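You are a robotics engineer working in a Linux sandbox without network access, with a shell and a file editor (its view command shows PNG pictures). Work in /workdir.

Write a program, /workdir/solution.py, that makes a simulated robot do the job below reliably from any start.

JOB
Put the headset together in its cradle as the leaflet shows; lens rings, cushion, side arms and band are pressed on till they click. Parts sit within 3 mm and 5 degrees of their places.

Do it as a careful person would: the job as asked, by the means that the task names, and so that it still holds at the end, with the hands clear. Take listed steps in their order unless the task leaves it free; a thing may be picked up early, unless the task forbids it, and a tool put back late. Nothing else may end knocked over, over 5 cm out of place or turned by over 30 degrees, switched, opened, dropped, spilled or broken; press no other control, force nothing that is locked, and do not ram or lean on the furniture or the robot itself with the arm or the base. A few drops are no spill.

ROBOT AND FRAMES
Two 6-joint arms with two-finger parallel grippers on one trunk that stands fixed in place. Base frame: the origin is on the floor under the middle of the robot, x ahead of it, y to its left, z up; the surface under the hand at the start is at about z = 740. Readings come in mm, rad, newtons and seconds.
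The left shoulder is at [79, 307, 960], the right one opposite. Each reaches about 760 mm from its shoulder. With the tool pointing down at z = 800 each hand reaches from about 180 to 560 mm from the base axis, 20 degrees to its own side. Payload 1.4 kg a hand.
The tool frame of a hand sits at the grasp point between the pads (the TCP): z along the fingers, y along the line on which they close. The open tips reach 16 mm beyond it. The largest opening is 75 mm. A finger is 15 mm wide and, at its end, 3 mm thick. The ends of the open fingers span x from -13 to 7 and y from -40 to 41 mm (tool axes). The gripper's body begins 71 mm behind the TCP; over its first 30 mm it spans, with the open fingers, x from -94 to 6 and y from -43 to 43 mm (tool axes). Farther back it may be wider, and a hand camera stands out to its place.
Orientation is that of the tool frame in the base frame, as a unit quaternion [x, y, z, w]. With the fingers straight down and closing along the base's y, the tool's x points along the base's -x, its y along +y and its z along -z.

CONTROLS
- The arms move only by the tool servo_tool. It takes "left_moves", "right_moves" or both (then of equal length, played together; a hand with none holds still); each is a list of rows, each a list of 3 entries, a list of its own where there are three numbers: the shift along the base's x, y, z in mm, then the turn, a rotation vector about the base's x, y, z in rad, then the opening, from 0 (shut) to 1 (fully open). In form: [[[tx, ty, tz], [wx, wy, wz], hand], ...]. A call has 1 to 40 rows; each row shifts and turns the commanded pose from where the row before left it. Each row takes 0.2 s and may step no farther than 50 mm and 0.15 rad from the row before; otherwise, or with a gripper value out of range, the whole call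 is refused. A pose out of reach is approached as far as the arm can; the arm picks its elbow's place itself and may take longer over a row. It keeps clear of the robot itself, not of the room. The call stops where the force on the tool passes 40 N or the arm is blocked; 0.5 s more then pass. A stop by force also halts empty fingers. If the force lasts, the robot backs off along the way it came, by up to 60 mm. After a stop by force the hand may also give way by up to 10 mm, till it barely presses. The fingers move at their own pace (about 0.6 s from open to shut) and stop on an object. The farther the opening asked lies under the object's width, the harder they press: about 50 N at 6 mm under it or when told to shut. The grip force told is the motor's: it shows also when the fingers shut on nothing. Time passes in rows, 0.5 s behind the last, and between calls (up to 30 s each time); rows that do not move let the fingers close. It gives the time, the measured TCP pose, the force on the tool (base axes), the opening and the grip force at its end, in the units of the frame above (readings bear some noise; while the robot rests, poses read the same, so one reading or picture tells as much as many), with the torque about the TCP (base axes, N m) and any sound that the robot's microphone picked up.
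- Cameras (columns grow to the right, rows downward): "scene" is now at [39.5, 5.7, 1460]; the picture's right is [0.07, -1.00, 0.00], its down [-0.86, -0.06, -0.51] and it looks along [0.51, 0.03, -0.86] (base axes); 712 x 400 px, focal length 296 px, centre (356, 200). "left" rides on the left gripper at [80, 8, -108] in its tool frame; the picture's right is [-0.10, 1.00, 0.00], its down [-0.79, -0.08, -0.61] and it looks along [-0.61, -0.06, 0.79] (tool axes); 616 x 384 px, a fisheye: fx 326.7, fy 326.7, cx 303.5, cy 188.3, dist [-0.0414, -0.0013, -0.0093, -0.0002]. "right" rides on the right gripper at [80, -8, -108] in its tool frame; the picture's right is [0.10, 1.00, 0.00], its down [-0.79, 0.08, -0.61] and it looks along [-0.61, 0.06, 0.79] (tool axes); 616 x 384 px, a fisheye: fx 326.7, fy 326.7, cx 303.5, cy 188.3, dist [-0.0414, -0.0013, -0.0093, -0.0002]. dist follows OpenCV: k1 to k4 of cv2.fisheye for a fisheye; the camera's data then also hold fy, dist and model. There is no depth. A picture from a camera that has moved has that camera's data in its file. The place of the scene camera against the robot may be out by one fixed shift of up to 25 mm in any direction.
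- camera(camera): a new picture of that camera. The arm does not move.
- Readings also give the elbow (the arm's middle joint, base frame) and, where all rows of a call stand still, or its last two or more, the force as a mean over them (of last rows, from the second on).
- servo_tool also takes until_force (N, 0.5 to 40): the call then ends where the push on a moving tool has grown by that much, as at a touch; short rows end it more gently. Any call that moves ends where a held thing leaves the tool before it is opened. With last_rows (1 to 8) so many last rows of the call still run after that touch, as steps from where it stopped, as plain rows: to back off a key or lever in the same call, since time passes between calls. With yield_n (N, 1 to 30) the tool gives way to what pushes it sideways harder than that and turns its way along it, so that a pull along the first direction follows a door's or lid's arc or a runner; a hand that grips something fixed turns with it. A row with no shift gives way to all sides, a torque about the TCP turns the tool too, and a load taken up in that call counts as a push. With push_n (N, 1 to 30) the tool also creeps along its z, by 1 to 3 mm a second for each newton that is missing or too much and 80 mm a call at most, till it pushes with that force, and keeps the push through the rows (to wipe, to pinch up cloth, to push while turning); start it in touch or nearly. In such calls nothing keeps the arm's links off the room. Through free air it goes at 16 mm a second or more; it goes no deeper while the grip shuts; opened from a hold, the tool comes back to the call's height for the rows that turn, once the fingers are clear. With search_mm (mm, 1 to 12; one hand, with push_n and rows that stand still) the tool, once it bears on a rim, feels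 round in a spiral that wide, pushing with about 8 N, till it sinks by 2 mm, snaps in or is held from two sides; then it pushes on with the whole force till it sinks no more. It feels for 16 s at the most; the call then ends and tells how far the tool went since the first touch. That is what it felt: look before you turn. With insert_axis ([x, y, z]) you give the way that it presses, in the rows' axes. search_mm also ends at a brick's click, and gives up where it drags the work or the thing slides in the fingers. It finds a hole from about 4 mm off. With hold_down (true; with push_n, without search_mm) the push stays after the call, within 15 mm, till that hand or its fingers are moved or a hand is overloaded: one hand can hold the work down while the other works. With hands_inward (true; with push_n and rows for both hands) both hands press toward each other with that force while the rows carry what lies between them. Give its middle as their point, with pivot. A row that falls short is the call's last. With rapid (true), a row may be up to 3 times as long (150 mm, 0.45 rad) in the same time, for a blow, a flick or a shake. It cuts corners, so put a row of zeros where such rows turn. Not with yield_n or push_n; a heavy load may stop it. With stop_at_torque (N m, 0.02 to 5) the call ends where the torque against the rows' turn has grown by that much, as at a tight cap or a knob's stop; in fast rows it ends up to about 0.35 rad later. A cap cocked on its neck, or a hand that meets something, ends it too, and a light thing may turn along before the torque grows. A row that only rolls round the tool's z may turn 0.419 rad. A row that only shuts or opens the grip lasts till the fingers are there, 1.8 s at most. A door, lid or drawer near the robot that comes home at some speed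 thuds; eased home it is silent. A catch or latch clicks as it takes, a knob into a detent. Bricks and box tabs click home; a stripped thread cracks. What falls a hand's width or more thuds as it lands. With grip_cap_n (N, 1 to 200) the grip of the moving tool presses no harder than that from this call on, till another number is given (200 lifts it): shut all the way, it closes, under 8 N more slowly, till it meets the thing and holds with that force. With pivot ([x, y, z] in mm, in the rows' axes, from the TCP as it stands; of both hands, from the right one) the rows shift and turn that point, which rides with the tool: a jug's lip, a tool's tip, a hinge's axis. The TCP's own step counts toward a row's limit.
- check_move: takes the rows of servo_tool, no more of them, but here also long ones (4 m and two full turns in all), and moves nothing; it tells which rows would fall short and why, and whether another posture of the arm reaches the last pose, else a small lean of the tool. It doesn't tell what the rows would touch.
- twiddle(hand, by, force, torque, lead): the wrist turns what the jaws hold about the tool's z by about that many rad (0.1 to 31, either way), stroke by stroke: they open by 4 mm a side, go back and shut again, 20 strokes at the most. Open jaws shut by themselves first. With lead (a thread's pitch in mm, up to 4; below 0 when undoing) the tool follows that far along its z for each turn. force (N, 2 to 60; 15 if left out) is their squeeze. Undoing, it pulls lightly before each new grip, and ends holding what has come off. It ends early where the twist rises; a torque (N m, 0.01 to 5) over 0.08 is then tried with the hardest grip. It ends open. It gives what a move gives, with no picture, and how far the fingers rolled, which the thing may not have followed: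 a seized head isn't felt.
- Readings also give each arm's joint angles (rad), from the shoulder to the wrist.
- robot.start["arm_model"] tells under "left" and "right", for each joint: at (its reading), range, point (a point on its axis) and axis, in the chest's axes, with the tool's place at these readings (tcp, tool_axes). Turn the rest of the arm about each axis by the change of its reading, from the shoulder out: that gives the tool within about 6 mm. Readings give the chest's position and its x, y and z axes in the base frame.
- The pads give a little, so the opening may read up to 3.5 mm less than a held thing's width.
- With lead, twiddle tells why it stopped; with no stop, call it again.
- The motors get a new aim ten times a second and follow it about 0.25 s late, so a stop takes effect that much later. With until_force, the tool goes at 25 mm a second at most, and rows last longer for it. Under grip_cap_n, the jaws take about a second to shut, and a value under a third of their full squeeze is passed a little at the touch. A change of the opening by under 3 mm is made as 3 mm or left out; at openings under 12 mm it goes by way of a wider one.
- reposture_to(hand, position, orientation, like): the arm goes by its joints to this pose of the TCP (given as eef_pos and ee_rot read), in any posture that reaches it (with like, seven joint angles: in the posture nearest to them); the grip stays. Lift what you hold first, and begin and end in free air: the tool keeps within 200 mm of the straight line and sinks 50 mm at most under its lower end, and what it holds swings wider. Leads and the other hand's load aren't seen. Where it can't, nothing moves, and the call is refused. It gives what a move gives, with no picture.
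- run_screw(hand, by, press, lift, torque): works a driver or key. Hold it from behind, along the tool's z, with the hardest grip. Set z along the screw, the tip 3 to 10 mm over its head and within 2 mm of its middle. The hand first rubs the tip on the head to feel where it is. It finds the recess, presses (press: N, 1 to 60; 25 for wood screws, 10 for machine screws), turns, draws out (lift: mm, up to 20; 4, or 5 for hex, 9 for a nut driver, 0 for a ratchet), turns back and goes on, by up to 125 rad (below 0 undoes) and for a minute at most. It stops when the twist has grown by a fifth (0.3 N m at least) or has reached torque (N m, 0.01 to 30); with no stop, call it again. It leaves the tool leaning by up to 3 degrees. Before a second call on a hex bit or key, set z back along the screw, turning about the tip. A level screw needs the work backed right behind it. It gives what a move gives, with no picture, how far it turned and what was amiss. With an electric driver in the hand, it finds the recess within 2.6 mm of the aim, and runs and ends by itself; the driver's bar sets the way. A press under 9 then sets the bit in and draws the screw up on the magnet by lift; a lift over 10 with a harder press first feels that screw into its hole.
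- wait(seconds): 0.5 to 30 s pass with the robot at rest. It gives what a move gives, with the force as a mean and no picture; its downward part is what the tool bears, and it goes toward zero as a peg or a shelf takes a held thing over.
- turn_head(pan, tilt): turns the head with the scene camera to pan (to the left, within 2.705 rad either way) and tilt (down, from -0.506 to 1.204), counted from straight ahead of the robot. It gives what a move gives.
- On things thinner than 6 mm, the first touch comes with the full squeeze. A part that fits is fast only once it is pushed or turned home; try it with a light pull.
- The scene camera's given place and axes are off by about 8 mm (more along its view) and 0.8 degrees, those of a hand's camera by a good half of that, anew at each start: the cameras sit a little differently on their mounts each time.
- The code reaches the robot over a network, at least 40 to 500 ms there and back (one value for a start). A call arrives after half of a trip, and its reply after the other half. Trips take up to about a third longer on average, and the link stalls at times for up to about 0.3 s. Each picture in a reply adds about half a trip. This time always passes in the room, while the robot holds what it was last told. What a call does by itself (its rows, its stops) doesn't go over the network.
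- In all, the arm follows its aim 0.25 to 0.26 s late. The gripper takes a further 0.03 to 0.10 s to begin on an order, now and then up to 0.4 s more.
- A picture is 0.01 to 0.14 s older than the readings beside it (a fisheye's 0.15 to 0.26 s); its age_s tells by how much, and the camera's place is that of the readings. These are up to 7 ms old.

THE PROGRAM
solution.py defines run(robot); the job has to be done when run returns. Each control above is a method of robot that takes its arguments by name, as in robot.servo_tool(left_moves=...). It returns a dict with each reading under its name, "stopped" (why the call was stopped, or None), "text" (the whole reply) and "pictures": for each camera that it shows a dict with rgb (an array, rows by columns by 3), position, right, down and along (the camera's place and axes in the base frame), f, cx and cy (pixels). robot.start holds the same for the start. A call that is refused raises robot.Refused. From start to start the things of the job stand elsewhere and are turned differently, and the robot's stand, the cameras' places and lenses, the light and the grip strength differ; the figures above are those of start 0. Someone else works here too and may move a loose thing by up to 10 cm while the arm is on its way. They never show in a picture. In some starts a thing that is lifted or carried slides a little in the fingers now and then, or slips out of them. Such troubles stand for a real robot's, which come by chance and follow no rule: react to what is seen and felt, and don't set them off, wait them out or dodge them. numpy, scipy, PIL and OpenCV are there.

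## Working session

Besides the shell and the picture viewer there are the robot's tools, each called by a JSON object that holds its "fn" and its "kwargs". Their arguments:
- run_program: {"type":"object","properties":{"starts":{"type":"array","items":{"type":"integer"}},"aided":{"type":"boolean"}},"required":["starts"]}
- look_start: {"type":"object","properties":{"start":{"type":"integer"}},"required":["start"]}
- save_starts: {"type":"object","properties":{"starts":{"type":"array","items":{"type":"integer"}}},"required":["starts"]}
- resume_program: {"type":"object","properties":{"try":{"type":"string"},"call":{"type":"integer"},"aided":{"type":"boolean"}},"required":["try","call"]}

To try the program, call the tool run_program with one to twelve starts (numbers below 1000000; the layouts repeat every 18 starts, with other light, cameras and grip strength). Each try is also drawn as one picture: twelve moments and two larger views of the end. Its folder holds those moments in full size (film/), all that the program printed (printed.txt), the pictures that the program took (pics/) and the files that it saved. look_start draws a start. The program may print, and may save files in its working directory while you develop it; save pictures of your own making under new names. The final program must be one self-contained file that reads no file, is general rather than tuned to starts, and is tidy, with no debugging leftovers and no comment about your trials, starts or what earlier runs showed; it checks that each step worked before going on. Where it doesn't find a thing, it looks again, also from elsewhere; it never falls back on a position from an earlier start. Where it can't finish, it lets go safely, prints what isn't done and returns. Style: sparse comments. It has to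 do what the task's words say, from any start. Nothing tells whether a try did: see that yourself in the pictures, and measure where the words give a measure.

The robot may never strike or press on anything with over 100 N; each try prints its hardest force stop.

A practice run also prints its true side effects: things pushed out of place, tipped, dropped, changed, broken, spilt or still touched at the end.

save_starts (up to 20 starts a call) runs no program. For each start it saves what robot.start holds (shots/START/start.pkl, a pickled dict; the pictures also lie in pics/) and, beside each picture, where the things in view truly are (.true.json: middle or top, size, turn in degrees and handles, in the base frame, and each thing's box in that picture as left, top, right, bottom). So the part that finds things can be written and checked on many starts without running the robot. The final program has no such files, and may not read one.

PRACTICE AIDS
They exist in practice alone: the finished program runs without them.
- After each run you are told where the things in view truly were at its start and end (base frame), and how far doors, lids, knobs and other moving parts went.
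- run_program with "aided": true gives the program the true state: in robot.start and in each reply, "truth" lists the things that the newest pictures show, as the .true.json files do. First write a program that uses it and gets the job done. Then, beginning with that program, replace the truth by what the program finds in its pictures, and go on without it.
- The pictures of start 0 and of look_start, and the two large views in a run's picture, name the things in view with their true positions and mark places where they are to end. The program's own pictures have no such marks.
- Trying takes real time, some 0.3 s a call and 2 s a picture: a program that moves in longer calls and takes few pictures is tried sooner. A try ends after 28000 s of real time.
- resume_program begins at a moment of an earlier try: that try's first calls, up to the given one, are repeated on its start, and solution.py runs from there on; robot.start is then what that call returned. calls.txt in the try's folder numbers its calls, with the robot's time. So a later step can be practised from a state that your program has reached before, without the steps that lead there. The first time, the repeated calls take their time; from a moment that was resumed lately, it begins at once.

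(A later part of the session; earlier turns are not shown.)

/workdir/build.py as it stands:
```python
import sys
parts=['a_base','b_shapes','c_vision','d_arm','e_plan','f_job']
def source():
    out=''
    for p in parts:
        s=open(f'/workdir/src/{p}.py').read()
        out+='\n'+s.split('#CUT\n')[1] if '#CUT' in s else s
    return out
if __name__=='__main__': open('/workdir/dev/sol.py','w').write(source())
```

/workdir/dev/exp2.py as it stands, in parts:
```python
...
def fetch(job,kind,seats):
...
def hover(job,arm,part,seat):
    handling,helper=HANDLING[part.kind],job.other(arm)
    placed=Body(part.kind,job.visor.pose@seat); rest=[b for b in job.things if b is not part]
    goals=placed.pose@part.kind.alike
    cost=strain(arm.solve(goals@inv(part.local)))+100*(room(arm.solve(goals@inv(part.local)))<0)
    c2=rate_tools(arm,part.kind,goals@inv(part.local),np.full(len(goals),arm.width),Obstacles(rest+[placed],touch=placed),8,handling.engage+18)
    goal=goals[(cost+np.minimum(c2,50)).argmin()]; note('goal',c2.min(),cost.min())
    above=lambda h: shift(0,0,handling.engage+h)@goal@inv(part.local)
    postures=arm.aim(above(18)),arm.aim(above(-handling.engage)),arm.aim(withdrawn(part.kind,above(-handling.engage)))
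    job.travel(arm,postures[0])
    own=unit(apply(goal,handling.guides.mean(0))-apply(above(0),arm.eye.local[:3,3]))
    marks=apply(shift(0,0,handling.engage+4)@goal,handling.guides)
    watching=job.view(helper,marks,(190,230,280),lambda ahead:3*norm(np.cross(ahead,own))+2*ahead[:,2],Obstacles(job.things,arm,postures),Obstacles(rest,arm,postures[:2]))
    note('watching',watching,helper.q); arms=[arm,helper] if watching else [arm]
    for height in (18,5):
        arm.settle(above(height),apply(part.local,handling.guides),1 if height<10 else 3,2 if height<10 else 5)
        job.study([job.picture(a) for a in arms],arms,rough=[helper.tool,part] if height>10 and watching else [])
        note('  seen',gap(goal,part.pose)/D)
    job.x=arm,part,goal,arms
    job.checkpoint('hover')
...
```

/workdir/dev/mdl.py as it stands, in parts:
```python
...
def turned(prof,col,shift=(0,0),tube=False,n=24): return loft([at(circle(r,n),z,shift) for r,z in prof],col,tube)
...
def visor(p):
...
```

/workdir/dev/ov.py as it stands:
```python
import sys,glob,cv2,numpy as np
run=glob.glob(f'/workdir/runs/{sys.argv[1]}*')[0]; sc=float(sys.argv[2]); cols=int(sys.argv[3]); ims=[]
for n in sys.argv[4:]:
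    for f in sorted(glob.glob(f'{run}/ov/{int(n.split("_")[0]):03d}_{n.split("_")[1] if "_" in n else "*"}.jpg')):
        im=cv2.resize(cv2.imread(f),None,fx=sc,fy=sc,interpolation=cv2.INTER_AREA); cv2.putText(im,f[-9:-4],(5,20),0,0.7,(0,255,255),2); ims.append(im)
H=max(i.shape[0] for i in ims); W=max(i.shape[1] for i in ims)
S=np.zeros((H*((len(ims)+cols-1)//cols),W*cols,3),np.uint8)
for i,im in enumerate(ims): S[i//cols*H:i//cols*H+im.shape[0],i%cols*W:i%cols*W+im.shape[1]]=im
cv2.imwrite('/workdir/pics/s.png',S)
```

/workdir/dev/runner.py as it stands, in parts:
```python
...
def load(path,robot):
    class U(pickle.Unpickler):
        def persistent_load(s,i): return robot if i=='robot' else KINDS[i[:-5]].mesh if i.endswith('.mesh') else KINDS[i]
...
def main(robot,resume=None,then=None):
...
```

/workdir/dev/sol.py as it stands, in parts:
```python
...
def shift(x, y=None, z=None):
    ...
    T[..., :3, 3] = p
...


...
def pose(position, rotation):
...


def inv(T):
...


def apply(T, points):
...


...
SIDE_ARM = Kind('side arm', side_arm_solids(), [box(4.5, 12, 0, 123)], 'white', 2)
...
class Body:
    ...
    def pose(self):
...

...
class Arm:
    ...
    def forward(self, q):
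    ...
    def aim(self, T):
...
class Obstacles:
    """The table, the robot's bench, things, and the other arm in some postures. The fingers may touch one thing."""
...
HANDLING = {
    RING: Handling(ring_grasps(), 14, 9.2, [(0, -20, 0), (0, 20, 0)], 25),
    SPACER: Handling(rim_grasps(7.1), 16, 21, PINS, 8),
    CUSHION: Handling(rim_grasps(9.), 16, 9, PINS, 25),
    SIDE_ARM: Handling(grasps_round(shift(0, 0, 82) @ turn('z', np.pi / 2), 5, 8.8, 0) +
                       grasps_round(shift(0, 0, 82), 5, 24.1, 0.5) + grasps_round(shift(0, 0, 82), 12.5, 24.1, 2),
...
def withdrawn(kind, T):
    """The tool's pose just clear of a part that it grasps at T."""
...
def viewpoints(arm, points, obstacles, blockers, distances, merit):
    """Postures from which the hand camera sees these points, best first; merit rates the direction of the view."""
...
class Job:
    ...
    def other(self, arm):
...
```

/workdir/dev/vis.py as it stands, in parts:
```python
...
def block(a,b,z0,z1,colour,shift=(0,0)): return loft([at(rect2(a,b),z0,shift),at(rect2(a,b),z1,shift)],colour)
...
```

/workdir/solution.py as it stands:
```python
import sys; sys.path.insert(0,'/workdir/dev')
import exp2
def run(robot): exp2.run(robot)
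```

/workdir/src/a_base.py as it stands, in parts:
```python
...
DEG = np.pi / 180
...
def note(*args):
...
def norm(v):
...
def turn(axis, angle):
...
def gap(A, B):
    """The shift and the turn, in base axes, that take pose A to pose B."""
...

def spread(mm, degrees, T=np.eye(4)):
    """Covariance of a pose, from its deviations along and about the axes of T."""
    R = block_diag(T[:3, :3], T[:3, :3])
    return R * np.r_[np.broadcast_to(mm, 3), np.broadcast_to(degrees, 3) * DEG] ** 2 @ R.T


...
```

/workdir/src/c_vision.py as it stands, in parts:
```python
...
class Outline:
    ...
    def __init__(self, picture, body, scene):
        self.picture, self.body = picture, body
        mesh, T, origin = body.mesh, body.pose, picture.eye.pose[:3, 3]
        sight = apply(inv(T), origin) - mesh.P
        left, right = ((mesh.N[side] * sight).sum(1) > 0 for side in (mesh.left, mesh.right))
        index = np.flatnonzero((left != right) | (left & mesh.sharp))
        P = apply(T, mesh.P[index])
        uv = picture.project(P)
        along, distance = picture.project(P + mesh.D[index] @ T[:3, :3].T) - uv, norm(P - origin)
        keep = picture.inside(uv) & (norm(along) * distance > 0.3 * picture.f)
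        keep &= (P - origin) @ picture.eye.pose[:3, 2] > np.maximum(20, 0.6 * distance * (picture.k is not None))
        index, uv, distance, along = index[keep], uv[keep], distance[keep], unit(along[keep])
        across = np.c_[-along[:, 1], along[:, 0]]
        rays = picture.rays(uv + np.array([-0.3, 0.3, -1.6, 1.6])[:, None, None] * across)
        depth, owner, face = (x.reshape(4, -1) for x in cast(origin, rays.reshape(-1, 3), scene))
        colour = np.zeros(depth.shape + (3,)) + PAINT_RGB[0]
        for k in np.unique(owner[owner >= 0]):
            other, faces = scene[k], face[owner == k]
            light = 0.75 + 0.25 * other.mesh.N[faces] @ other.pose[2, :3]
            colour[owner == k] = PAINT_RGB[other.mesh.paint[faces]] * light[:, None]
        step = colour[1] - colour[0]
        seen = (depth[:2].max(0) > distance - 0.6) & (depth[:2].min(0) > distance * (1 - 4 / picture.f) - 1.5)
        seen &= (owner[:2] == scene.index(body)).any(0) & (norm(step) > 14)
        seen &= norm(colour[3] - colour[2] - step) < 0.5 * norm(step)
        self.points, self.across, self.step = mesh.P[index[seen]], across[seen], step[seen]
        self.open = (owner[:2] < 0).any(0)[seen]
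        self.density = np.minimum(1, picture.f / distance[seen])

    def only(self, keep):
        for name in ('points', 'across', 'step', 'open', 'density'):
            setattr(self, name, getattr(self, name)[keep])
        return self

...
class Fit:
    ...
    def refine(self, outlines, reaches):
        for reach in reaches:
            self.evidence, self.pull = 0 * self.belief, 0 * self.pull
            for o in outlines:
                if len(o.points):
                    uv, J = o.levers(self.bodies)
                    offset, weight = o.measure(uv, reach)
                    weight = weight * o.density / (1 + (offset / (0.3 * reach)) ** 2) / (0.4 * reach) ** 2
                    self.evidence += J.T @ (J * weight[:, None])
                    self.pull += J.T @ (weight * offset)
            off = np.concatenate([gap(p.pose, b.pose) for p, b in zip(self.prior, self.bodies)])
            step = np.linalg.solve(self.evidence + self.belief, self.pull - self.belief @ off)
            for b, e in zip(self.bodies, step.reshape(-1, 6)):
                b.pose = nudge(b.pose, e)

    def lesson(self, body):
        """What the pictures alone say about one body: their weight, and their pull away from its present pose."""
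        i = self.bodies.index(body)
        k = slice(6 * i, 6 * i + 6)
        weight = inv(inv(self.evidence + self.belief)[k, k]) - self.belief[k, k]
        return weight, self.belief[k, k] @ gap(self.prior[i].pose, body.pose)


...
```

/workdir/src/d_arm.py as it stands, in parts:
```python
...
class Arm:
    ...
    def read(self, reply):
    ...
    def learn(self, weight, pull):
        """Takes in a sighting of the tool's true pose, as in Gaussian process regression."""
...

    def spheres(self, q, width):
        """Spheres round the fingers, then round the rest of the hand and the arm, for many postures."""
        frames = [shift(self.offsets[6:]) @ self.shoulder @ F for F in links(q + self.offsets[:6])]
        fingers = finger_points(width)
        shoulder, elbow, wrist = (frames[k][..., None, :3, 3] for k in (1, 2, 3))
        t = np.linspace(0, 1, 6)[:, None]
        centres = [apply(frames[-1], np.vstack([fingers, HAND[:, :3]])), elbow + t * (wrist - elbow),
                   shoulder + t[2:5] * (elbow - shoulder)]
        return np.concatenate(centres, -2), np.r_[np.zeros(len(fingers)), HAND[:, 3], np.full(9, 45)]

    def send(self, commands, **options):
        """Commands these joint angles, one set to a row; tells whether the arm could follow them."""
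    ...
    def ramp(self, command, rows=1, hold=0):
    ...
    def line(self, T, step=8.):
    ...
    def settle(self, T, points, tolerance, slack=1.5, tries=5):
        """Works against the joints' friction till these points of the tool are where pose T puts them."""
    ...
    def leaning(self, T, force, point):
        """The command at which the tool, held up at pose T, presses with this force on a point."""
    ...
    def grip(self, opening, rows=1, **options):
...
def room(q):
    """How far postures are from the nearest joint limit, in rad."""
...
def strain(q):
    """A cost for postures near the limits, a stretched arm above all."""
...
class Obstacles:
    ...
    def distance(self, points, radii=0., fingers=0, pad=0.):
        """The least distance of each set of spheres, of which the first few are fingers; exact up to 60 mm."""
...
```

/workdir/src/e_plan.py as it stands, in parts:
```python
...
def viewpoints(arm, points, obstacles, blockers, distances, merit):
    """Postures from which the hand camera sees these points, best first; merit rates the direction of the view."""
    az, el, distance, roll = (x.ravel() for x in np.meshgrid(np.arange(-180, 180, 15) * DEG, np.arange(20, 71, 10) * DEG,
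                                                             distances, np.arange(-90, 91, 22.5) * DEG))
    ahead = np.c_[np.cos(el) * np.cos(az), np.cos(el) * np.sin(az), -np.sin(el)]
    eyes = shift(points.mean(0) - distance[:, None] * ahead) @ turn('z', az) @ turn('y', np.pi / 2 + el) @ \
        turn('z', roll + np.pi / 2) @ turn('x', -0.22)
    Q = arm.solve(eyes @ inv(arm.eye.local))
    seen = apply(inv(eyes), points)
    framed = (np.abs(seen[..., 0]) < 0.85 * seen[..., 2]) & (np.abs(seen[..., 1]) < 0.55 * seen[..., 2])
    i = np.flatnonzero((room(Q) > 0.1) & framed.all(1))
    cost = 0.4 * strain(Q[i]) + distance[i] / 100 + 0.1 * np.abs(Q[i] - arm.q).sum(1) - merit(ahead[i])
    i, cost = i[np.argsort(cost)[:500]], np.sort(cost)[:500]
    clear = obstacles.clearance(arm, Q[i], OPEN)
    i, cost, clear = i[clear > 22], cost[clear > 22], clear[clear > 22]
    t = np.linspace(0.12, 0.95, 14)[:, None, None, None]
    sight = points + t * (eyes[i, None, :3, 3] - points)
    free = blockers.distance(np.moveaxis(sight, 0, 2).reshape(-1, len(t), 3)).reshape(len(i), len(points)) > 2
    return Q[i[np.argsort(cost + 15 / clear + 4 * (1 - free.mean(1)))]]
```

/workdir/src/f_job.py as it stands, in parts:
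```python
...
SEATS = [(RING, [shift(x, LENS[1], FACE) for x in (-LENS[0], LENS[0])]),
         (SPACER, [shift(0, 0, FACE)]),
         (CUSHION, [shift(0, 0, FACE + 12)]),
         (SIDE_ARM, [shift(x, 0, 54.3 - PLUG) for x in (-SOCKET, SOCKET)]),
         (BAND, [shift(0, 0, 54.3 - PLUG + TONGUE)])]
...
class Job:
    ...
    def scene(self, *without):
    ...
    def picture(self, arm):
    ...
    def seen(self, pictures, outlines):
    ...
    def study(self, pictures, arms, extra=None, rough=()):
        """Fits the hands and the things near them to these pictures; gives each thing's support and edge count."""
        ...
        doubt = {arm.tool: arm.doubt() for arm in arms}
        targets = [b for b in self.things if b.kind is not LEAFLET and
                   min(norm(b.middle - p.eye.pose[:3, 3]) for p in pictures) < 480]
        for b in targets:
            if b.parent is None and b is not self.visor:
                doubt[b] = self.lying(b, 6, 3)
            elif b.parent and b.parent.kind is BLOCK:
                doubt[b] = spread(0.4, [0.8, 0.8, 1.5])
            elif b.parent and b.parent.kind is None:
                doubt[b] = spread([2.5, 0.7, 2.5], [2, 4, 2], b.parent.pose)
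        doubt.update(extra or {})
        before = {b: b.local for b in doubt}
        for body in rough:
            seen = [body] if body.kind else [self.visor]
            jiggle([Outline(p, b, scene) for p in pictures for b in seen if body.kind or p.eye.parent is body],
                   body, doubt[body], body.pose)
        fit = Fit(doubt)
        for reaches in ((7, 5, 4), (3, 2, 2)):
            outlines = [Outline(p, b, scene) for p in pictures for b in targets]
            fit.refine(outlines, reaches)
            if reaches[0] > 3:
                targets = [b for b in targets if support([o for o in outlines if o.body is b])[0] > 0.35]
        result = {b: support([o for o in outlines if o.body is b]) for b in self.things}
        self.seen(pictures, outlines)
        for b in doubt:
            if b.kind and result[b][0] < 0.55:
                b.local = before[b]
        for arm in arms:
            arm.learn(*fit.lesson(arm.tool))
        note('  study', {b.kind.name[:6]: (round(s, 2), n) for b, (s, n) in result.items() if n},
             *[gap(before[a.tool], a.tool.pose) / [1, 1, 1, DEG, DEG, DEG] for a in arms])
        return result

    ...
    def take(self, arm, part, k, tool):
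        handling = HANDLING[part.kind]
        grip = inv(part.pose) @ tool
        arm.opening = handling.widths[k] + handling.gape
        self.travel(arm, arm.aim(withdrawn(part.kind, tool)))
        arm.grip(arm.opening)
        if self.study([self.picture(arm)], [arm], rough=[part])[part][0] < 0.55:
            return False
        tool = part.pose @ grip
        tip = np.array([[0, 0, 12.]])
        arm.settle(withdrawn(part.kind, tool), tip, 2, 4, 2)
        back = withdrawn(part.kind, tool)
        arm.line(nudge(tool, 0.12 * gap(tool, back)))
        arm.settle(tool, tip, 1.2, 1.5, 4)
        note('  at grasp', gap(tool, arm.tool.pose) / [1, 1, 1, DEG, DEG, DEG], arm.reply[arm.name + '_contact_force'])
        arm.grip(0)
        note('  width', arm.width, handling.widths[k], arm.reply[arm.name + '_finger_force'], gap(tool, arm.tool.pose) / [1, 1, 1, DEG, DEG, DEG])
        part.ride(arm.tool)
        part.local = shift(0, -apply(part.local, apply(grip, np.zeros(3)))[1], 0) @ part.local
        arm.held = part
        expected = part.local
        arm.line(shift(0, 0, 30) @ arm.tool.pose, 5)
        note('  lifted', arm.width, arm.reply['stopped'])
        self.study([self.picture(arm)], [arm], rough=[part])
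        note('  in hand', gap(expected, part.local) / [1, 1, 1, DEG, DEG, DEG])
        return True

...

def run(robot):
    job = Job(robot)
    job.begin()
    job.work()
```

View /workdir/pics/s.png

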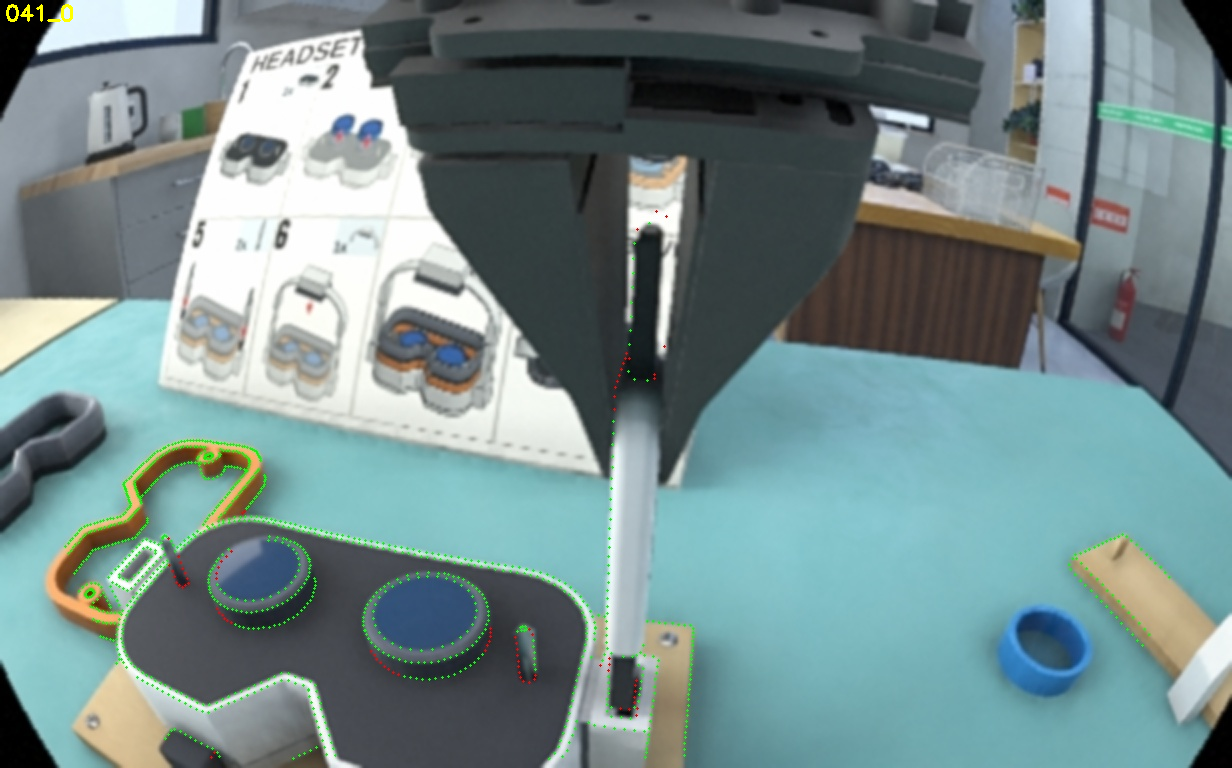

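```bash
cd /workdir && cat > dev/t5.py <<'E'
import sys; sys.path.insert(0,'/workdir/dev')
import runner; from sol import *
job=runner.load('/workdir/runs/012_start2/ck/041.pkl',None) if 0 else None
import sol; sol.note=print
job=runner.load('/workdir/runs/012_start2/ck/041.pkl',None)
arm,part,goal,arms=job.x; helper=job.other(arm); handling=HANDLING[part.kind]; rest=[b for b in job.things if b is not part]
above=lambda h: shift(0,0,handling.engage+h)@goal@inv(part.local)
postures=arm.aim(above(18)),arm.aim(above(-handling.engage)),arm.aim(withdrawn(part.kind,above(-handling.engage)))
marks=apply(shift(0,0,handling.engage+4)@goal,handling.guides)
for ds in ([190],[230],[280],[330],[380]):
    Q=viewpoints(helper,marks,Obstacles(job.things,arm,postures),Obstacles(rest,arm,postures[:2]),ds,lambda a:0)
    print(ds,len(Q),[(helper.forward(q)@helper.eye.local)[:3,3].round().tolist() for q in Q[:4]])
print(arm.tool.pose[:3,3],arm.eye.pose[:3,3])
E
python3 dev/t5.py
```

```text
[190] 0 []
[230] 0 []
[280] 0 []
[330] 33 [[489.0, 248.0, 912.0], [409.0, 237.0, 912.0], [409.0, 237.0, 912.0], [409.0, 237.0, 912.0]]
[380] 68 [[311.0, 247.0, 929.0], [311.0, 247.0, 929.0], [311.0, 247.0, 929.0], [325.0, 223.0, 989.0]]
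[488.8 -60.9 882.6] [374.6 -69.6 943.2]
```

```bash
cd /workdir && python3 - <<'E'
p='/workdir/src/c_vision.py'; s=open(p).read()
s=s.replace('''        self.open = (owner[:2] < 0).any(0)[seen]
''','''        self.open = (owner[:2] < 0).any(0)[seen]
        self.outward = (own[0] * 1. - own[1])[seen]
''')
s=s.replace('''        seen &= (owner[:2] == scene.index(body)).any(0) & (norm(step) > 14)
''','''        own = owner[:2] == scene.index(body)
        seen &= own.any(0) & (norm(step) > 14)
''')
s=s.replace("for name in ('points', 'across', 'step', 'open', 'density'):","for name in ('points', 'across', 'step', 'open', 'outward', 'density'):")
s=s.replace('''                    self.evidence += J.T @ (J * weight[:, None])
                    self.pull += J.T @ (weight * offset)
''','''                    # Blur and shade may swell or shrink a whole outline, which says nothing about its pose.
                    swell = weight * o.outward
                    weighted = J.T * weight - np.outer(J.T @ swell, swell) / (swell @ o.outward + 8)
                    self.evidence += weighted @ J
                    self.pull += weighted @ offset
''')
s=s.replace('''    def lesson(self, body):
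        """What the pictures alone say about one body: their weight, and their pull away from its present pose."""
        i = self.bodies.index(body)
        k = slice(6 * i, 6 * i + 6)
        weight = inv(inv(self.evidence + self.belief)[k, k]) - self.belief[k, k]
        return weight, self.belief[k, k] @ gap(self.prior[i].pose, body.pose)
''','''    def block(self, matrix, body):
        i = 6 * self.bodies.index(body)
        return matrix[i:i + 6, i:i + 6]

    def doubt(self, body):
        return self.block(inv(self.evidence / 4 + self.belief), body)

    def lesson(self, body):
        """What the pictures alone say about one body: their weight, and their pull away from its present pose."""
        belief = self.block(self.belief, body)
        weight = inv(self.block(inv(self.evidence + self.belief), body)) - belief
        return weight, belief @ gap(self.prior[self.bodies.index(body)].pose, body.pose)
''')
open(p,'w').write(s)
p='/workdir/src/a_base.py'; s=open(p).read()
s=s.replace('''def spread(mm, degrees, T=np.eye(4)):
    """Covariance of a pose, from its deviations along and about the axes of T."""
    R = block_diag(T[:3, :3], T[:3, :3])
    return R * np.r_[np.broadcast_to(mm, 3), np.broadcast_to(degrees, 3) * DEG] ** 2 @ R.T
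''','''def turned(covariance, T):
    R = block_diag(T[:3, :3], T[:3, :3])
    return R @ covariance @ R.T


def spread(mm, degrees, T=np.eye(4)):
    """Covariance of a pose, from its deviations along and about the axes of T."""
    return turned(np.diag(np.r_[np.broadcast_to(mm, 3), np.broadcast_to(degrees, 3) * DEG] ** 2), T)
''')
open(p,'w').write(s)
p='/workdir/src/d_arm.py'; s=open(p).read()
s=s.replace('''    def spheres(self, q, width):''','''    def grip_doubt(self, slip=1.):
        """Covariance, in the tool's axes, of where a slip between the pads may leave the held part."""
        lever = np.eye(6)
        lever[:3, 3:] = np.cross(self.held.local[:3, 3], np.eye(3))
        return slip ** 2 * lever @ spread([2.5, 0.6, 2.5], [1.2, 3, 1.2]) @ lever.T

    def spheres(self, q, width):''')
open(p,'w').write(s)
p='/workdir/src/f_job.py'; s=open(p).read()
s=s.replace('''            elif b.parent and b.parent.kind is None:
                doubt[b] = spread([2.5, 0.7, 2.5], [2, 4, 2], b.parent.pose)
''','''        holders = [arm for arm in self.arms if arm.held in targets]
        for arm in holders:
            doubt[arm.held] = turned(arm.held_doubt + arm.grip_doubt(0.15), arm.tool.pose)
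''')
s=s.replace('''        for arm in arms:
            arm.learn(*fit.lesson(arm.tool))
''','''        for arm in holders:
            if result[arm.held][0] >= 0.55:
                arm.held_doubt = turned(fit.doubt(arm.held), inv(arm.tool.pose))
        for arm in arms:
            arm.learn(*fit.lesson(arm.tool))
''')
s=s.replace('''        arm.held = part
        expected = part.local
''','''        arm.held = part
        arm.held_doubt = arm.grip_doubt()
        expected = part.local
''')
s=s.replace('''        self.study([self.picture(arm)], [arm], rough=[part])
        note('  in hand', gap(expected, part.local) / [1, 1, 1, DEG, DEG, DEG])
''','''        self.expected = expected
''')
open(p,'w').write(s)
p='/workdir/src/e_plan.py'; s=open(p).read()
s=s.replace("turn('x', -0.22)","turn('x', -0.3)")
s=s.replace('''    framed = (np.abs(seen[..., 0]) < 0.85 * seen[..., 2]) & (np.abs(seen[..., 1]) < 0.55 * seen[..., 2])
    i = np.flatnonzero((room(Q) > 0.1) & framed.all(1))
    cost = 0.4 * strain(Q[i]) + distance[i] / 100 + 0.1 * np.abs(Q[i] - arm.q).sum(1) - merit(ahead[i])
''','''    framed = (np.abs(seen[..., 0]) < 0.85 * seen[..., 2]) & (np.abs(seen[..., 1] / seen[..., 2] + 0.35) < 0.25)
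    i = np.flatnonzero((room(Q) > 0.1) & (framed.mean(1) > 0.5))
    cost = 0.4 * strain(Q[i]) + distance[i] / 100 + 0.1 * np.abs(Q[i] - arm.q).sum(1) - merit(ahead[i]) - 4 * framed[i].mean(1)
''')
s=s.replace("[:500]], np.sort(cost)[:500]","[:1500]], np.sort(cost)[:1500]")
open(p,'w').write(s)
p='/workdir/dev/exp2.py'; s=open(p).read()
s=s.replace("postures=arm.aim(above(18)),","H=46 if part.kind is SIDE_ARM else 18\n    postures=arm.aim(above(H)),")
s=s.replace("marks=apply(shift(0,0,handling.engage+4)@goal,handling.guides)","marks=np.vstack([apply(shift(0,0,handling.engage+h)@goal,handling.guides) for h in (4,H,H+50)])")
s=s.replace("(190,230,280)","(240,280,320,360)")
s=s.replace("for height in (18,5):","for height in (H,5):")
s=s.replace("note('  seen',gap(goal,part.pose)/D)","note('  seen',gap(goal,part.pose)/D,'in hand',gap(job.expected,part.local)/D,np.sqrt(np.diag(arm.held_doubt))/D,'mid',part.middle-job.visor.pose[:3,3])")
s=s[:s.index("def run(robot)")]+'''def run(robot):
    def go(job):
        hover(job,*fetch(job,SIDE_ARM,dict(SEATS)[SIDE_ARM]))
        arm,part,goal,arms=job.x
        note([(t['name'],t['centre'],t['tilt'],t['yaw']) for t in job.robot.truth if t['name'] in ('side arm','headset visor')])
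    runner.main(robot,'/workdir/runs/012_start2/ck/022.pkl',go)
'''
open(p,'w').write(s)
E
python3 build.py; python3 - <<'E'
import numpy as np
r=np.array([1.,2,3]); w=np.array([.1,.2,.5]); print(np.cross(r,np.eye(3))@w,np.cross(w,r))
E
```

```text
[-0.4  0.2  0. ] [-0.4  0.2  0. ]
```

{"fn": "resume_program", "kwargs": {"try": "012_start2", "call": 22, "aided": true}}

```text
start 2: the program ran to its end; ended at 109 s after 19 calls; force stops 0; side effects: loan arm is still touched; picture: runs/013_start2/film.png
truly, at the start (base frame, mm): spacer frame middle [568.0, 189.0, 746.0], turned -175.0 degrees; lens ring middle [360.0, 39.0, 747.0], turned 110.0 degrees; side arm middle [358.0, -235.0, 807.0], turned 23.0 degrees; lens ring middle [561.0, -260.0, 747.0], turned -85.0 degrees; side arm middle [400.0, -217.0, 807.0], turned 23.0 degrees; face cushion middle [572.0, 365.0, 754.0], turned -1.0 degrees; battery band middle [511.0, -438.0, 794.0], turned 88.0 degrees; slotted block middle [379.0, -226.0, 752.0], turned 23.0 degrees; band rest middle [540.0, -377.0, 751.0], turned 20.0 degrees; headset visor middle [500.0, 20.0, 783.0], turned -90.0 degrees
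truly, at the end (base frame, mm): spacer frame middle [568.0, 189.0, 746.0], turned -175.0 degrees; lens ring middle [360.0, 39.0, 747.0], turned 110.0 degrees; side arm middle [500.0, -74.0, 861.0], turned 91.0 degrees; lens ring middle [561.0, -260.0, 747.0], turned -85.0 degrees; side arm middle [398.0, -218.0, 807.0], turned 23.0 degrees; face cushion middle [572.0, 365.0, 754.0], turned -1.0 degrees; battery band middle [511.0, -438.0, 794.0], turned 88.0 degrees; headset visor middle [500.0, 20.0, 783.0], turned -90.0 degrees; slotted block middle [377.0, -227.0, 752.0], turned 23.0 degrees; leaflet middle [796.0, 117.0, 873.0], turned -95.0 degrees; band rest middle [540.0, -377.0, 751.0], turned 20.0 degrees
```

```bash
cd /workdir && ls runs | tail -2; ./nt 013 22 "settle|find"
```

```text
013_start2
fake
[22] side arm right 2.37 22
[24] study {band: (0.86, 115), slotte: (1.0, 160), side a: (0.92, 124), band r: (0.78, 59), lens r: (0.9, 29)} [-0.6 -0.5 1.2 -0.2 -0.2 -0.2]
[27] study {band: (0.82, 165), slotte: (0.7, 120), side a: (0.91, 106), band r: (0.98, 111)} [0.3 0.1 0.5 0.6 -0.3 0. ]
[31] at grasp [0.8 0.8 -0.2 0.1 -0.4 0.2] [3.3, 2.3, -0.7]
[32] width 8.10 8.80 59.90 [-0.6 0.2 -1.1 -0. -0.2 0.2]
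[33] lifted 8.10 None
[33] goal 1.01 0.44
[35] watching True [-0.3 0.3 1.8 0.4 -0.8 -1.3]
[37] study {visor: (0.89, 1024), spacer: (0.99, 376), cushio: (0.87, 183), band: (0.88, 50), slotte: (0.94, 182), side a: (0.99, 114), band r: (0.97, 176), lens r: (1.0, 32)} [-0.4 0.9 0.9 0.2 -0.2 -0.1] [-1.7 -0.1 0.6 0
[37] seen [0.9 -1.1 71.4 0.2 -0.7 -0.4] in hand [-0.9 0.4 2.1 0. -0.8 0.5] [0.4 0.3 0.5 0.6 0.5 1. ] mid [0.3 -95.4 162.6]
[41] study {visor: (0.89, 1176), spacer: (1.0, 349), cushio: (0.85, 155), slotte: (0.94, 182), side a: (0.99, 114), band r: (0.98, 172), lens r: (0.95, 59)} [-0.4 -0.2 -0.4 -0. 0.1 0. ] [0.1 -0.2 0. -0. -0.1 -0. ]
[41] seen [0.3 0.2 30.5 0.1 -0.1 0. ] in hand [-0.8 0.3 2.2 0.1 -0.8 0.5] [0.3 0.3 0.3 0.6 0.4 1. ] mid [0.3 -94. 121.7]
[41] == checkpoint hover 83s real, 3s cpu
[41] [(side arm, [500.0, -74.0, 861.0], 0, 91.0), (side arm, [398.0, -218.0, 807.0], 0, 23.0), (headset visor, [500.0, 20.0, 783.0], 0, -90.0)]
[41] end 83s real, 3s cpu
```

```bash
cd /workdir && tail -3 runs/013_start2/calls.txt; cat > dev/exp3.py <<'E'
import runner,sol
from exp2 import *
def extra(r): return [l for l in r['text'].split('\n') if not l.startswith(('clock','left_','right_','chest','head pan','left joints','right joints','stops so'))]
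def lean(arm,part,goal,h,F,off=(0,0),rows=2,hold=0):
    P=shift(*off,h)@goal
    ok=arm.ramp(arm.leaning(P@inv(part.local),np.array([0,0,-F]),P[:3,3]),rows,hold)
    note('   lean',h,F,gap(goal,part.pose)/D,arm.reply[arm.name+'_contact_force'],extra(arm.reply) or '')
    return gap(goal,part.pose)
def run(robot):
    def go(job):
        arm,part,goal,arms=job.x; H=HANDLING[part.kind]
        for off in [(0,0),(0,1),(0,2),(0,-1),(0,-2),(1.5,0),(3,0),(-1.5,0),(-3,0)]:
            arm.settle(shift(*off,H.engage+3)@goal@inv(part.local),apply(part.local,H.guides),0.7,1.5)
            note('off',off,gap(goal,part.pose)/D)
            lean(arm,part,goal,H.engage-2,0,off); lean(arm,part,goal,H.engage-3,3,off)
            arm.line(shift(0,0,H.engage+8)@goal@inv(part.local),3)
        arm.settle(shift(0,0,H.engage+3)@goal@inv(part.local),apply(part.local,H.guides),0.5,1.5,8)
        e=lean(arm,part,goal,H.engage-3,0); e=lean(arm,part,goal,H.engage-3,3)
        if e[2]<H.engage-3:
            for i in range(6): e=lean(arm,part,goal,max(e[2]-3,0),3)
            for F in (6,9,12,15,18,21,24,27): e=lean(arm,part,goal,max(e[2]-1,0),F,hold=1)
            lean(arm,part,goal,0,0,rows=6)
            job.study([job.picture(a) for a in arms],arms); note('seen',gap(goal,part.pose)/D)
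            note([(t['name'],t['centre'],t['tilt'],t['yaw']) for t in job.robot.truth if t['name'] in ('side arm','headset visor')])
    runner.main(robot,'/workdir/runs/013_start2/ck/041.pkl',go)
E
sed -i 's/exp2/exp3/g' solution.py
```

```text
39 107.1 s servo_tool
40 107.6 s camera
41 108.3 s camera
```

{"fn": "resume_program", "kwargs": {"try": "013_start2", "call": 41, "aided": true}}

```text
start 2: the program ran to its end; ended at 229 s after 87 calls; force stops 0; side effects: loan arm is still touched; picture: runs/014_start2/film.png
truly, at the start (base frame, mm): spacer frame middle [568.0, 189.0, 746.0], turned -175.0 degrees; lens ring middle [360.0, 39.0, 747.0], turned 110.0 degrees; side arm middle [358.0, -235.0, 807.0], turned 23.0 degrees; lens ring middle [561.0, -260.0, 747.0], turned -85.0 degrees; side arm middle [400.0, -217.0, 807.0], turned 23.0 degrees; face cushion middle [572.0, 365.0, 754.0], turned -1.0 degrees; battery band middle [511.0, -438.0, 794.0], turned 88.0 degrees; slotted block middle [379.0, -226.0, 752.0], turned 23.0 degrees; band rest middle [540.0, -377.0, 751.0], turned 20.0 degrees; headset visor middle [500.0, 20.0, 783.0], turned -90.0 degrees
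truly, at the end (base frame, mm): spacer frame middle [568.0, 189.0, 746.0], turned -175.0 degrees; lens ring middle [360.0, 39.0, 747.0], turned 110.0 degrees; side arm middle [500.0, -73.0, 839.0], turned 91.0 degrees; lens ring middle [561.0, -260.0, 747.0], turned -85.0 degrees; side arm middle [398.0, -218.0, 807.0], turned 23.0 degrees; face cushion middle [572.0, 365.0, 754.0], turned -1.0 degrees; battery band middle [511.0, -438.0, 794.0], turned 88.0 degrees; headset visor middle [500.0, 21.0, 783.0], turned -90.0 degrees; slotted block middle [377.0, -227.0, 752.0], turned 23.0 degrees; band rest middle [540.0, -377.0, 751.0], turned 20.0 degrees; leaflet middle [796.0, 117.0, 873.0], turned -95.0 degrees
```

```bash
cd /workdir && ./nt 014 22 "settle|find|study"
```

```text
[45] off (0, 0) [-0.2 -0.2 27.8 0.1 0.1 -0.1]
[46] lean 23 0 [1.8 -0.2 26.9 0.2 -0.2 -0.2] [-2.1, -0.5, -0.7] 
[47] lean 22 3 [-3.8 -2.4 22. -0.3 0.7 -0.1] [0.4, 0.3, 5.1] 
[51] off (0, 1) [0.1 1.5 28. 0.1 0. -0. ]
[52] lean 23 0 [0.9 0.7 26. 0.1 -0.1 -0.1] [1.5, 0.2, 1.5] 
[53] lean 22 3 [-1.6 -1.3 20.9 -0. 0.2 -0.2] [2.1, 0.9, 1.0] 
[59] off (0, 2) [0.7 2.3 28.3 0. -0.2 0.1]
[60] lean 23 0 [0.7 2.3 27.1 0.1 -0.2 0.1] [0.2, -0.7, 0.3] 
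[61] lean 22 3 [-3. 0.2 21. -0.3 0.5 0. ] [1.7, 0.5, 1.3] 
[67] off (0, -1) [-4.2 -1.5 27.1 -0.4 0.6 0.2]
[68] lean 23 0 [-0.3 -0.4 26.7 -0. -0. 0.1] [-0.1, -0.1, 0.5] 
[69] lean 22 3 [-4.1 -2.4 21.6 -0.3 0.5 0. ] [-0.3, -0.7, 3.1] 
[73] off (0, -2) [0.3 -1.7 27.1 -0. -0.1 -0.1]
[74] lean 23 0 [0.3 -0.5 25. 0.1 -0.3 0.1] [1.9, 1.3, 0.4] 
[75] lean 22 3 [-4.8 -2.7 22.3 -0.3 0.7 0.1] [0.9, 1.1, 2.8] 
[81] off (1.5, 0) [0.6 0.1 27.5 0. 0.1 -0. ]
[82] lean 23 0 [4.2 2.5 28.3 0.4 -0.7 0. ] [0.4, 0.8, 0.7] 
[83] lean 22 3 [-0.8 -1.6 19.3 -0.3 0.4 -0.1] [1.0, 0.9, 2.0] 
[89] off (3, 0) [3.8 0. 29. 0. -0.2 -0.2]
[90] lean 23 0 [3.6 1.6 27.8 0.1 -0.2 -0. ] [0.5, -0.2, -0.4] 
[91] lean 22 3 [-2. -1. 19.3 -0.3 0.7 0.1] [1.4, 1.8, 1.8] 
[96] off (-1.5, 0) [-1.4 0.3 28.3 -0. 0. 0.1]
[97] lean 23 0 [0.2 0.4 25.9 0.1 -0.5 0.3] [2.3, 0.8, 0.3] 
[98] lean 22 3 [-5.6 -2.5 22.2 -0.5 0.6 0.3] [1.3, 0.1, 3.1] 
[102] off (-3, 0) [-3.2 0.6 28.9 0.1 0. 0.1]
[103] lean 23 0 [-1.4 1.7 28.9 0.3 -0.3 0.1] [0.2, -0.3, -0.1] 
[104] lean 22 3 [-8.4 -1.5 21.9 -0.3 0.7 0.3] [1.4, 0.2, 4.0] 
[110] lean 22 0 [1.2 1.9 27.7 0.2 -0.4 0.1] [1.4, 0.0, 0.9] 
[111] lean 22 3 [-4. -2.3 22. -0.4 0.7 0.1] [-3.2, -2.3, 2.5] 
[112] lean 18.99 3 [-4.6 -1.5 21.5 -0.4 0.7 0.3] [-1.4, -0.6, 5.0] 
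[113] lean 18.50 3 [-5.1 -2. 21.4 -0.5 0.8 0.4] [-1.1, -0.9, 4.6] 
[114] lean 18.36 3 [-4.6 -1.6 21.5 -0.4 0.7 0.4] [-1.2, -0.4, 3.6] 
[115] lean 18.50 3 [-4.6 -1.6 21.5 -0.4 0.7 0.4] [-1.5, 0.2, 4.1] 
[116] lean 18.50 3 [-4.6 -1.6 21.5 -0.4 0.7 0.4] [-0.9, -0.4, 4.1] 
[117] lean 18.50 3 [-4.6 -1.6 21.5 -0.4 0.7 0.4] [-1.4, -0.9, 3.7] 
[118] lean 20.50 6 [-4.9 -1.1 21.2 -0.3 0.7 0.3] [0.6, 1.1, 7.5] 
[119] lean 20.19 9 [-6.1 -0.9 20.1 -0.4 0.9 0.5] [0.8, 0.0, 10.1] 
[120] lean 19.10 12 [-6.8 -1.2 19.4 -0.3 1.1 0.5] [-2.7, -1.2, 10.2] 
[121] lean 18.39 15 [-7.6 -1.7 18.6 -0.5 1.4 0.5] [-1.0, -1.0, 14.4] 
[122] lean 17.62 18 [-9. -2.2 17.2 -0.6 1.6 0.5] [-0.9, 0.7, 19.6] 
[123] lean 16.23 21 [-11.9 -2.9 14.6 -0.8 2. 0.6] [0.6, -0.3, 21.9] 
[124] lean 13.59 24 [-12.9 -2.9 13.2 -0.7 2. 0.7] [-0.4, 0.7, 26.0] 
[125] lean 12.17 27 [-14.6 -5. 8.5 -1. 2.6 0.6] [-1.2, -0.5, 26.7] 
[126] lean 0 0 [1.3 0.5 12.1 -0.2 -0.9 0. ] [-2.5, -1.6, 2.5] 
[128] seen [0.1 0.1 9.2 0.2 -0.1 0. ]
[128] [(side arm, [500.0, -73.0, 839.0], 0, 91.0), (side arm, [398.0, -218.0, 807.0], 0, 23.0), (headset visor, [500.0, 21.0, 783.0], 0, -90.0)]
[128] end 160s real, 1s cpu
```

```bash
cd /workdir && python3 dev/ov.py 014 0.6 2 128; cp pics/s.png pics/s1.png; cat start0/pics/000_scene.json | head -c 600; ls start0/pics shots/0 shots/0/pics; head -c 1500 shots/0/pics/*scene.true.json
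```

```text
{"position": [39.5, 5.7, 1460.0], "right": [0.0665, -0.9978, 0.0], "down": [-0.8574, -0.0571, -0.5114], "along": [0.5103, 0.034, -0.8593], "f": 296.1, "cx": 356.0, "cy": 200.0, "age_s": 0.053}shots/0:
pics
start.pkl

shots/0/pics:
000_left.json
000_left.png
000_left.true.json
000_right.json
000_right.png
000_right.true.json
000_scene.json
000_scene.png
000_scene.true.json

start0/pics:
000_left.json
000_left.png
000_right.json
000_right.png
000_scene.json
000_scene.png
{"time_s": 0.0, "things": [{"name": "spacer frame", "centre": [436.0, 202.0, 746.0], "size": [162.0, 90.0, 12.0], "yaw": 10.0, "tilt": 0, "foot_top_z": [740.0, 752.0], "box": [283, 181, 317, 234]}, {"name": "lens ring", "centre": [386.0, -210.0, 747.0], "size": [47.0, 47.0, 15.0], "yaw": 65.0, "tilt": 0, "foot_top_z": [740.0, 755.0], "box": [440, 222, 459, 241]}, {"name": "side arm", "centre": [475.0, -214.0, 807.0], "size": [9.0, 24.0, 123.0], "yaw": 24.0, "tilt": 0, "foot_top_z": [746.0, 869.0], "box": [446, 177, 463, 202]}, {"name": "lens ring", "centre": [607.0, -246.0, 747.0], "size": [47.0, 47.0, 15.0], "yaw": 18.0, "tilt": 0, "foot_top_z": [740.0, 755.0], "box": [446, 159, 463, 174]}, {"name": "side arm", "centre": [516.0, -196.0, 807.0], "size": [9.0, 24.0, 123.0], "yaw": 24.0, "tilt": 0, "foot_top_z": [746.0, 869.0], "box": [438, 164, 454, 189]}, {"name": "face cushion", "centre": [434.0, 383.0, 754.0], "size": [165.0, 93.0, 28.0], "yaw": 141.0, "tilt": 0, "foot_top_z": [740.0, 767.0], "box": [204, 177, 266, 229]}, {"name": "battery band", "centre": [618.0, -498.0, 794.0], "size": [201.0, 48.0, 108.0], "yaw": 72.0, "tilt": 0, "foot_top_z": [740.0, 848.0], "box": [548, 143, 579, 182]}, {"name": "slotted block", "centre": [496.0, -205.0, 752.0], "size": [90.0, 60.0, 24.0], "yaw": 24.0,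 "tilt": 0, "foot_top_z": [740.0, 764.0], "box": [427, 180, 463, 214]}, {"name": "headset visor", "centre": [500.0, -30.0, 783.0], "size": [204.0, 94.0, 63.0], "yaw": -90.0, "tilt": 0, "f
```

View /workdir/pics/s1.png

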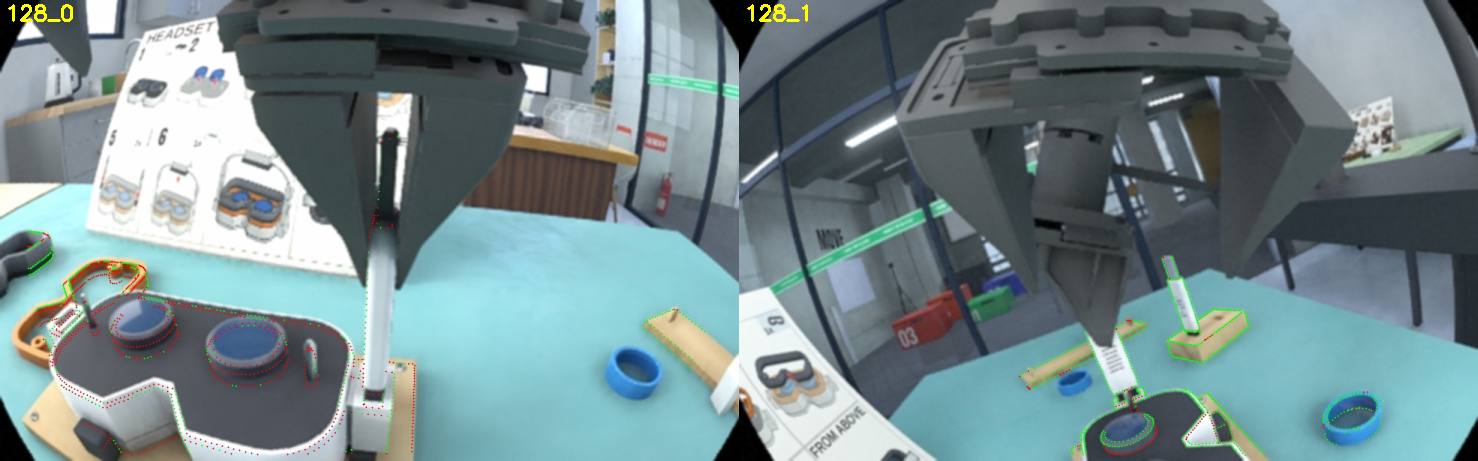

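```bash
cd /workdir && cat > dev/exp4.py <<'E'
import runner,sol
from exp3 import *
def truth(job,*names): note('   truth',[(t['name'],t['centre'],t['tilt'],t['yaw']) for t in job.robot.truth if t['name'] in names and abs(t['centre'][0]-500)<30 and abs(t['centre'][1]-20)<130])
def run(robot):
    def go(job):
        arm,part,goal,arms=job.x; H=HANDLING[part.kind]; helper=arms[1]
        def look(): job.picture(helper); truth(job,'side arm')
        arm.settle(shift(0,0,H.engage+3)@goal@inv(part.local),apply(part.local,H.guides),0.5,1.5,8); look()
        for h,F in [(H.engage-3,0),(H.engage-4,0),(H.engage-4,1),(H.engage-4,2),(H.engage-4,3),(H.engage-7,3),(H.engage-10,3)]:
            lean(arm,part,goal,h,F); look()
        arm.ramp(arm.q+arm.sag,3); note('relaxed',gap(goal,part.pose)/D); look()
        arm.grip(14,3); note('opened',gap(goal,part.pose)/D,extra(arm.reply)); look()
        arm.grip(0,3); note('closed',gap(goal,part.pose)/D,arm.width); look()
        T=arm.tool.pose; P=part.pose[:3,3]
        for F in (4,8,12,16,20,24,28):
            base=arm.leaning(T,np.array([0,0,-F]),P); arm.ramp(base,2)
            note(F,gap(goal,part.pose)/D,arm.reply[arm.name+'_contact_force'],arm.reply[arm.name+'_wrist_torque'],extra(arm.reply)); look()
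            t=np.arange(1,17)/8*2*np.pi
            arm.send(np.vstack([base+np.c_[0*t,0*t,0*t,0.04*np.sin(t),0.03*np.sin(t/2),0*t],base]))
            note('  wiggled',gap(goal,part.pose)/D,arm.reply[arm.name+'_contact_force'],extra(arm.reply)); look()
        arm.ramp(arm.aim(T)+arm.sag,6); arm.grip(20,3); look(); job.picture(arm)
    runner.main(robot,'/workdir/runs/013_start2/ck/041.pkl',go)
E
sed -i 's/exp3/exp4/g' solution.py
```

```text
(no output)
```

{"fn": "resume_program", "kwargs": {"try": "013_start2", "call": 41, "aided": true}}

```text
start 2: the program ran to its end; ended at 194 s after 57 calls; force stops 0; side effects: none; picture: runs/015_start2/film.png
truly, at the start (base frame, mm): spacer frame middle [568.0, 189.0, 746.0], turned -175.0 degrees; lens ring middle [360.0, 39.0, 747.0], turned 110.0 degrees; side arm middle [358.0, -235.0, 807.0], turned 23.0 degrees; lens ring middle [561.0, -260.0, 747.0], turned -85.0 degrees; side arm middle [400.0, -217.0, 807.0], turned 23.0 degrees; face cushion middle [572.0, 365.0, 754.0], turned -1.0 degrees; battery band middle [511.0, -438.0, 794.0], turned 88.0 degrees; slotted block middle [379.0, -226.0, 752.0], turned 23.0 degrees; band rest middle [540.0, -377.0, 751.0], turned 20.0 degrees; headset visor middle [500.0, 20.0, 783.0], turned -90.0 degrees
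truly, at the end (base frame, mm): spacer frame middle [568.0, 189.0, 746.0], turned -175.0 degrees; lens ring middle [360.0, 39.0, 747.0], turned 110.0 degrees; side arm middle [498.0, -75.0, 832.0], turned 90.0 degrees; lens ring middle [561.0, -260.0, 747.0], turned -85.0 degrees; side arm middle [398.0, -218.0, 807.0], turned 23.0 degrees; face cushion middle [572.0, 365.0, 754.0], turned -1.0 degrees; battery band middle [511.0, -438.0, 794.0], turned 88.0 degrees; headset visor middle [500.0, 19.0, 783.0], turned -91.0 degrees; slotted block middle [377.0, -227.0, 752.0], turned 23.0 degrees; band rest middle [540.0, -377.0, 751.0], turned 20.0 degrees; leaflet middle [796.0, 117.0, 873.0], turned -95.0 degrees
```

```bash
cd /workdir && ./nt 015 22 "settle|find|study" | sed -z 's/\n\[[0-9]*\] truth \[(side arm,/ TRUE/g'
```

```text
[46] truth [(side arm, [499.0, -74.0, 860.0], 0, 90.0)]
[47] lean 22 0 [2. -0.1 26.8 0.3 -0.2 -0.2] [0.6, -0.1, 0.8]  TRUE [501.0, -73.0, 860.0], 0, 90.0)]
[49] lean 21 0 [2.1 0. 26.4 0.3 -0.3 -0.2] [-0.8, -0.6, 1.2]  TRUE [502.0, -73.0, 860.0], 0, 90.0)]
[51] lean 21 1 [0.3 0.1 24. 0.2 -0. -0.1] [0.4, 0.1, 1.0]  TRUE [500.0, -74.0, 857.0], 0, 90.0)]
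[53] lean 21 2 [-1.7 -1.1 20.9 -0. 0.3 -0.1] [-1.3, -0.6, 0.8]  TRUE [499.0, -75.0, 855.0], 0, 90.0)]
[55] lean 21 3 [-2.2 -1.2 20.4 -0.1 0.3 -0.1] [0.8, -0.4, 0.9]  TRUE [499.0, -75.0, 854.0], 0, 90.0)]
[57] lean 18 3 [-1.1 -0.8 18.6 0.1 0.1 -0.1] [0.1, 1.0, 2.4]  TRUE [499.0, -75.0, 852.0], 0, 90.0)]
[59] lean 15 3 [-1.9 -1.2 13.4 -0. 0.3 -0.2] [0.3, 0.0, 2.1]  TRUE [499.0, -75.0, 847.0], 1, 90.0)]
[61] relaxed [-1.1 -1. 14. -0. 0.2 -0.2] TRUE [499.0, -75.0, 847.0], 1, 90.0)]
[63] opened [-0.6 -1.8 14. -0. 0.2 -0.3] [] TRUE [498.0, -75.0, 833.0], 0, 90.0)]
[65] closed [-0.6 -1.8 14. -0. 0.2 -0.3] 7.90 TRUE [498.0, -75.0, 833.0], 0, 90.0)]
[67] 4 [-1.9 -1.2 13.4 -0. 0.3 -0.2] [3.5, 2.5, 3.9] [-0.02, -0.01, 0.03] [] TRUE [498.0, -75.0, 833.0], 0, 90.0)]
[69] wiggled [-2.1 -1. 12.5 0.1 0.4 -0.5] [-0.1, -0.6, 1.8] [] TRUE [498.0, -75.0, 833.0], 0, 90.0)]
[71] 8 [-2.4 -2.1 11.8 0. 0.5 -0.6] [1.6, 1.2, 7.9] [0.01, 0.01, 0.0] [] TRUE [498.0, -75.0, 833.0], 0, 90.0)]
[73] wiggled [-2.3 -2.3 11.8 -0. 0.5 -0.6] [1.4, 1.7, 6.6] [] TRUE [498.0, -75.0, 833.0], 0, 90.0)]
[75] 12 [-3.7 -1.7 10.7 -0.1 0.7 -0.5] [0.1, 1.5, 10.1] [0.01, -0.04, -0.02] [] TRUE [498.0, -75.0, 833.0], 0, 90.0)]
[77] wiggled [-3. -1.8 10.9 -0.2 0.5 -0.4] [1.6, 0.9, 11.4] [] TRUE [498.0, -75.0, 833.0], 0, 90.0)]
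[79] 16 [-4.8 -2.8 9.6 -0.4 1. -0.4] [0.1, 0.6, 14.8] [0.04, -0.07, 0.0] [] TRUE [498.0, -75.0, 833.0], 0, 90.0)]
[81] wiggled [-5.2 -2.6 8.7 -0.3 1.1 -0.5] [1.1, -0.3, 13.2] [heard: snap] TRUE [498.0, -75.0, 832.0], 0, 90.0)]
[83] 20 [-6.3 -2.2 7.7 -0.2 1.2 -0.4] [1.7, 0.4, 18.7] [0.06, 0.26, 0.03] [] TRUE [498.0, -75.0, 832.0], 0, 90.0)]
[85] wiggled [-6.2 -3.4 7.6 -0.2 1.3 -0.4] [-0.7, -0.2, 16.8] [] TRUE [498.0, -75.0, 832.0], 0, 90.0)]
[87] 24 [-9.4 -3.4 5. -0.3 1.8 -0.3] [0.8, 1.2, 20.6] [0.03, -0.14, 0.02] [] TRUE [498.0, -75.0, 832.0], 0, 90.0)]
[89] wiggled [-9.2 -3.9 5. -0.4 1.7 -0.4] [0.0, 0.0, 21.3] [] TRUE [498.0, -75.0, 832.0], 0, 90.0)]
[91] 28 [-10.1 -3.7 3.2 -0.5 2. -0.4] [1.1, 0.5, 24.6] [0.04, -0.12, 0.03] [] TRUE [498.0, -75.0, 832.0], 0, 90.0)]
[93] wiggled [-9.6 -4.6 3.5 -0.7 2. -0.5] [0.6, 1.7, 23.9] [] TRUE [498.0, -75.0, 832.0], 0, 90.0)] TRUE [498.0, -75.0, 832.0], 0, 90.0)]
[98] end 149s real, 1s cpu
```

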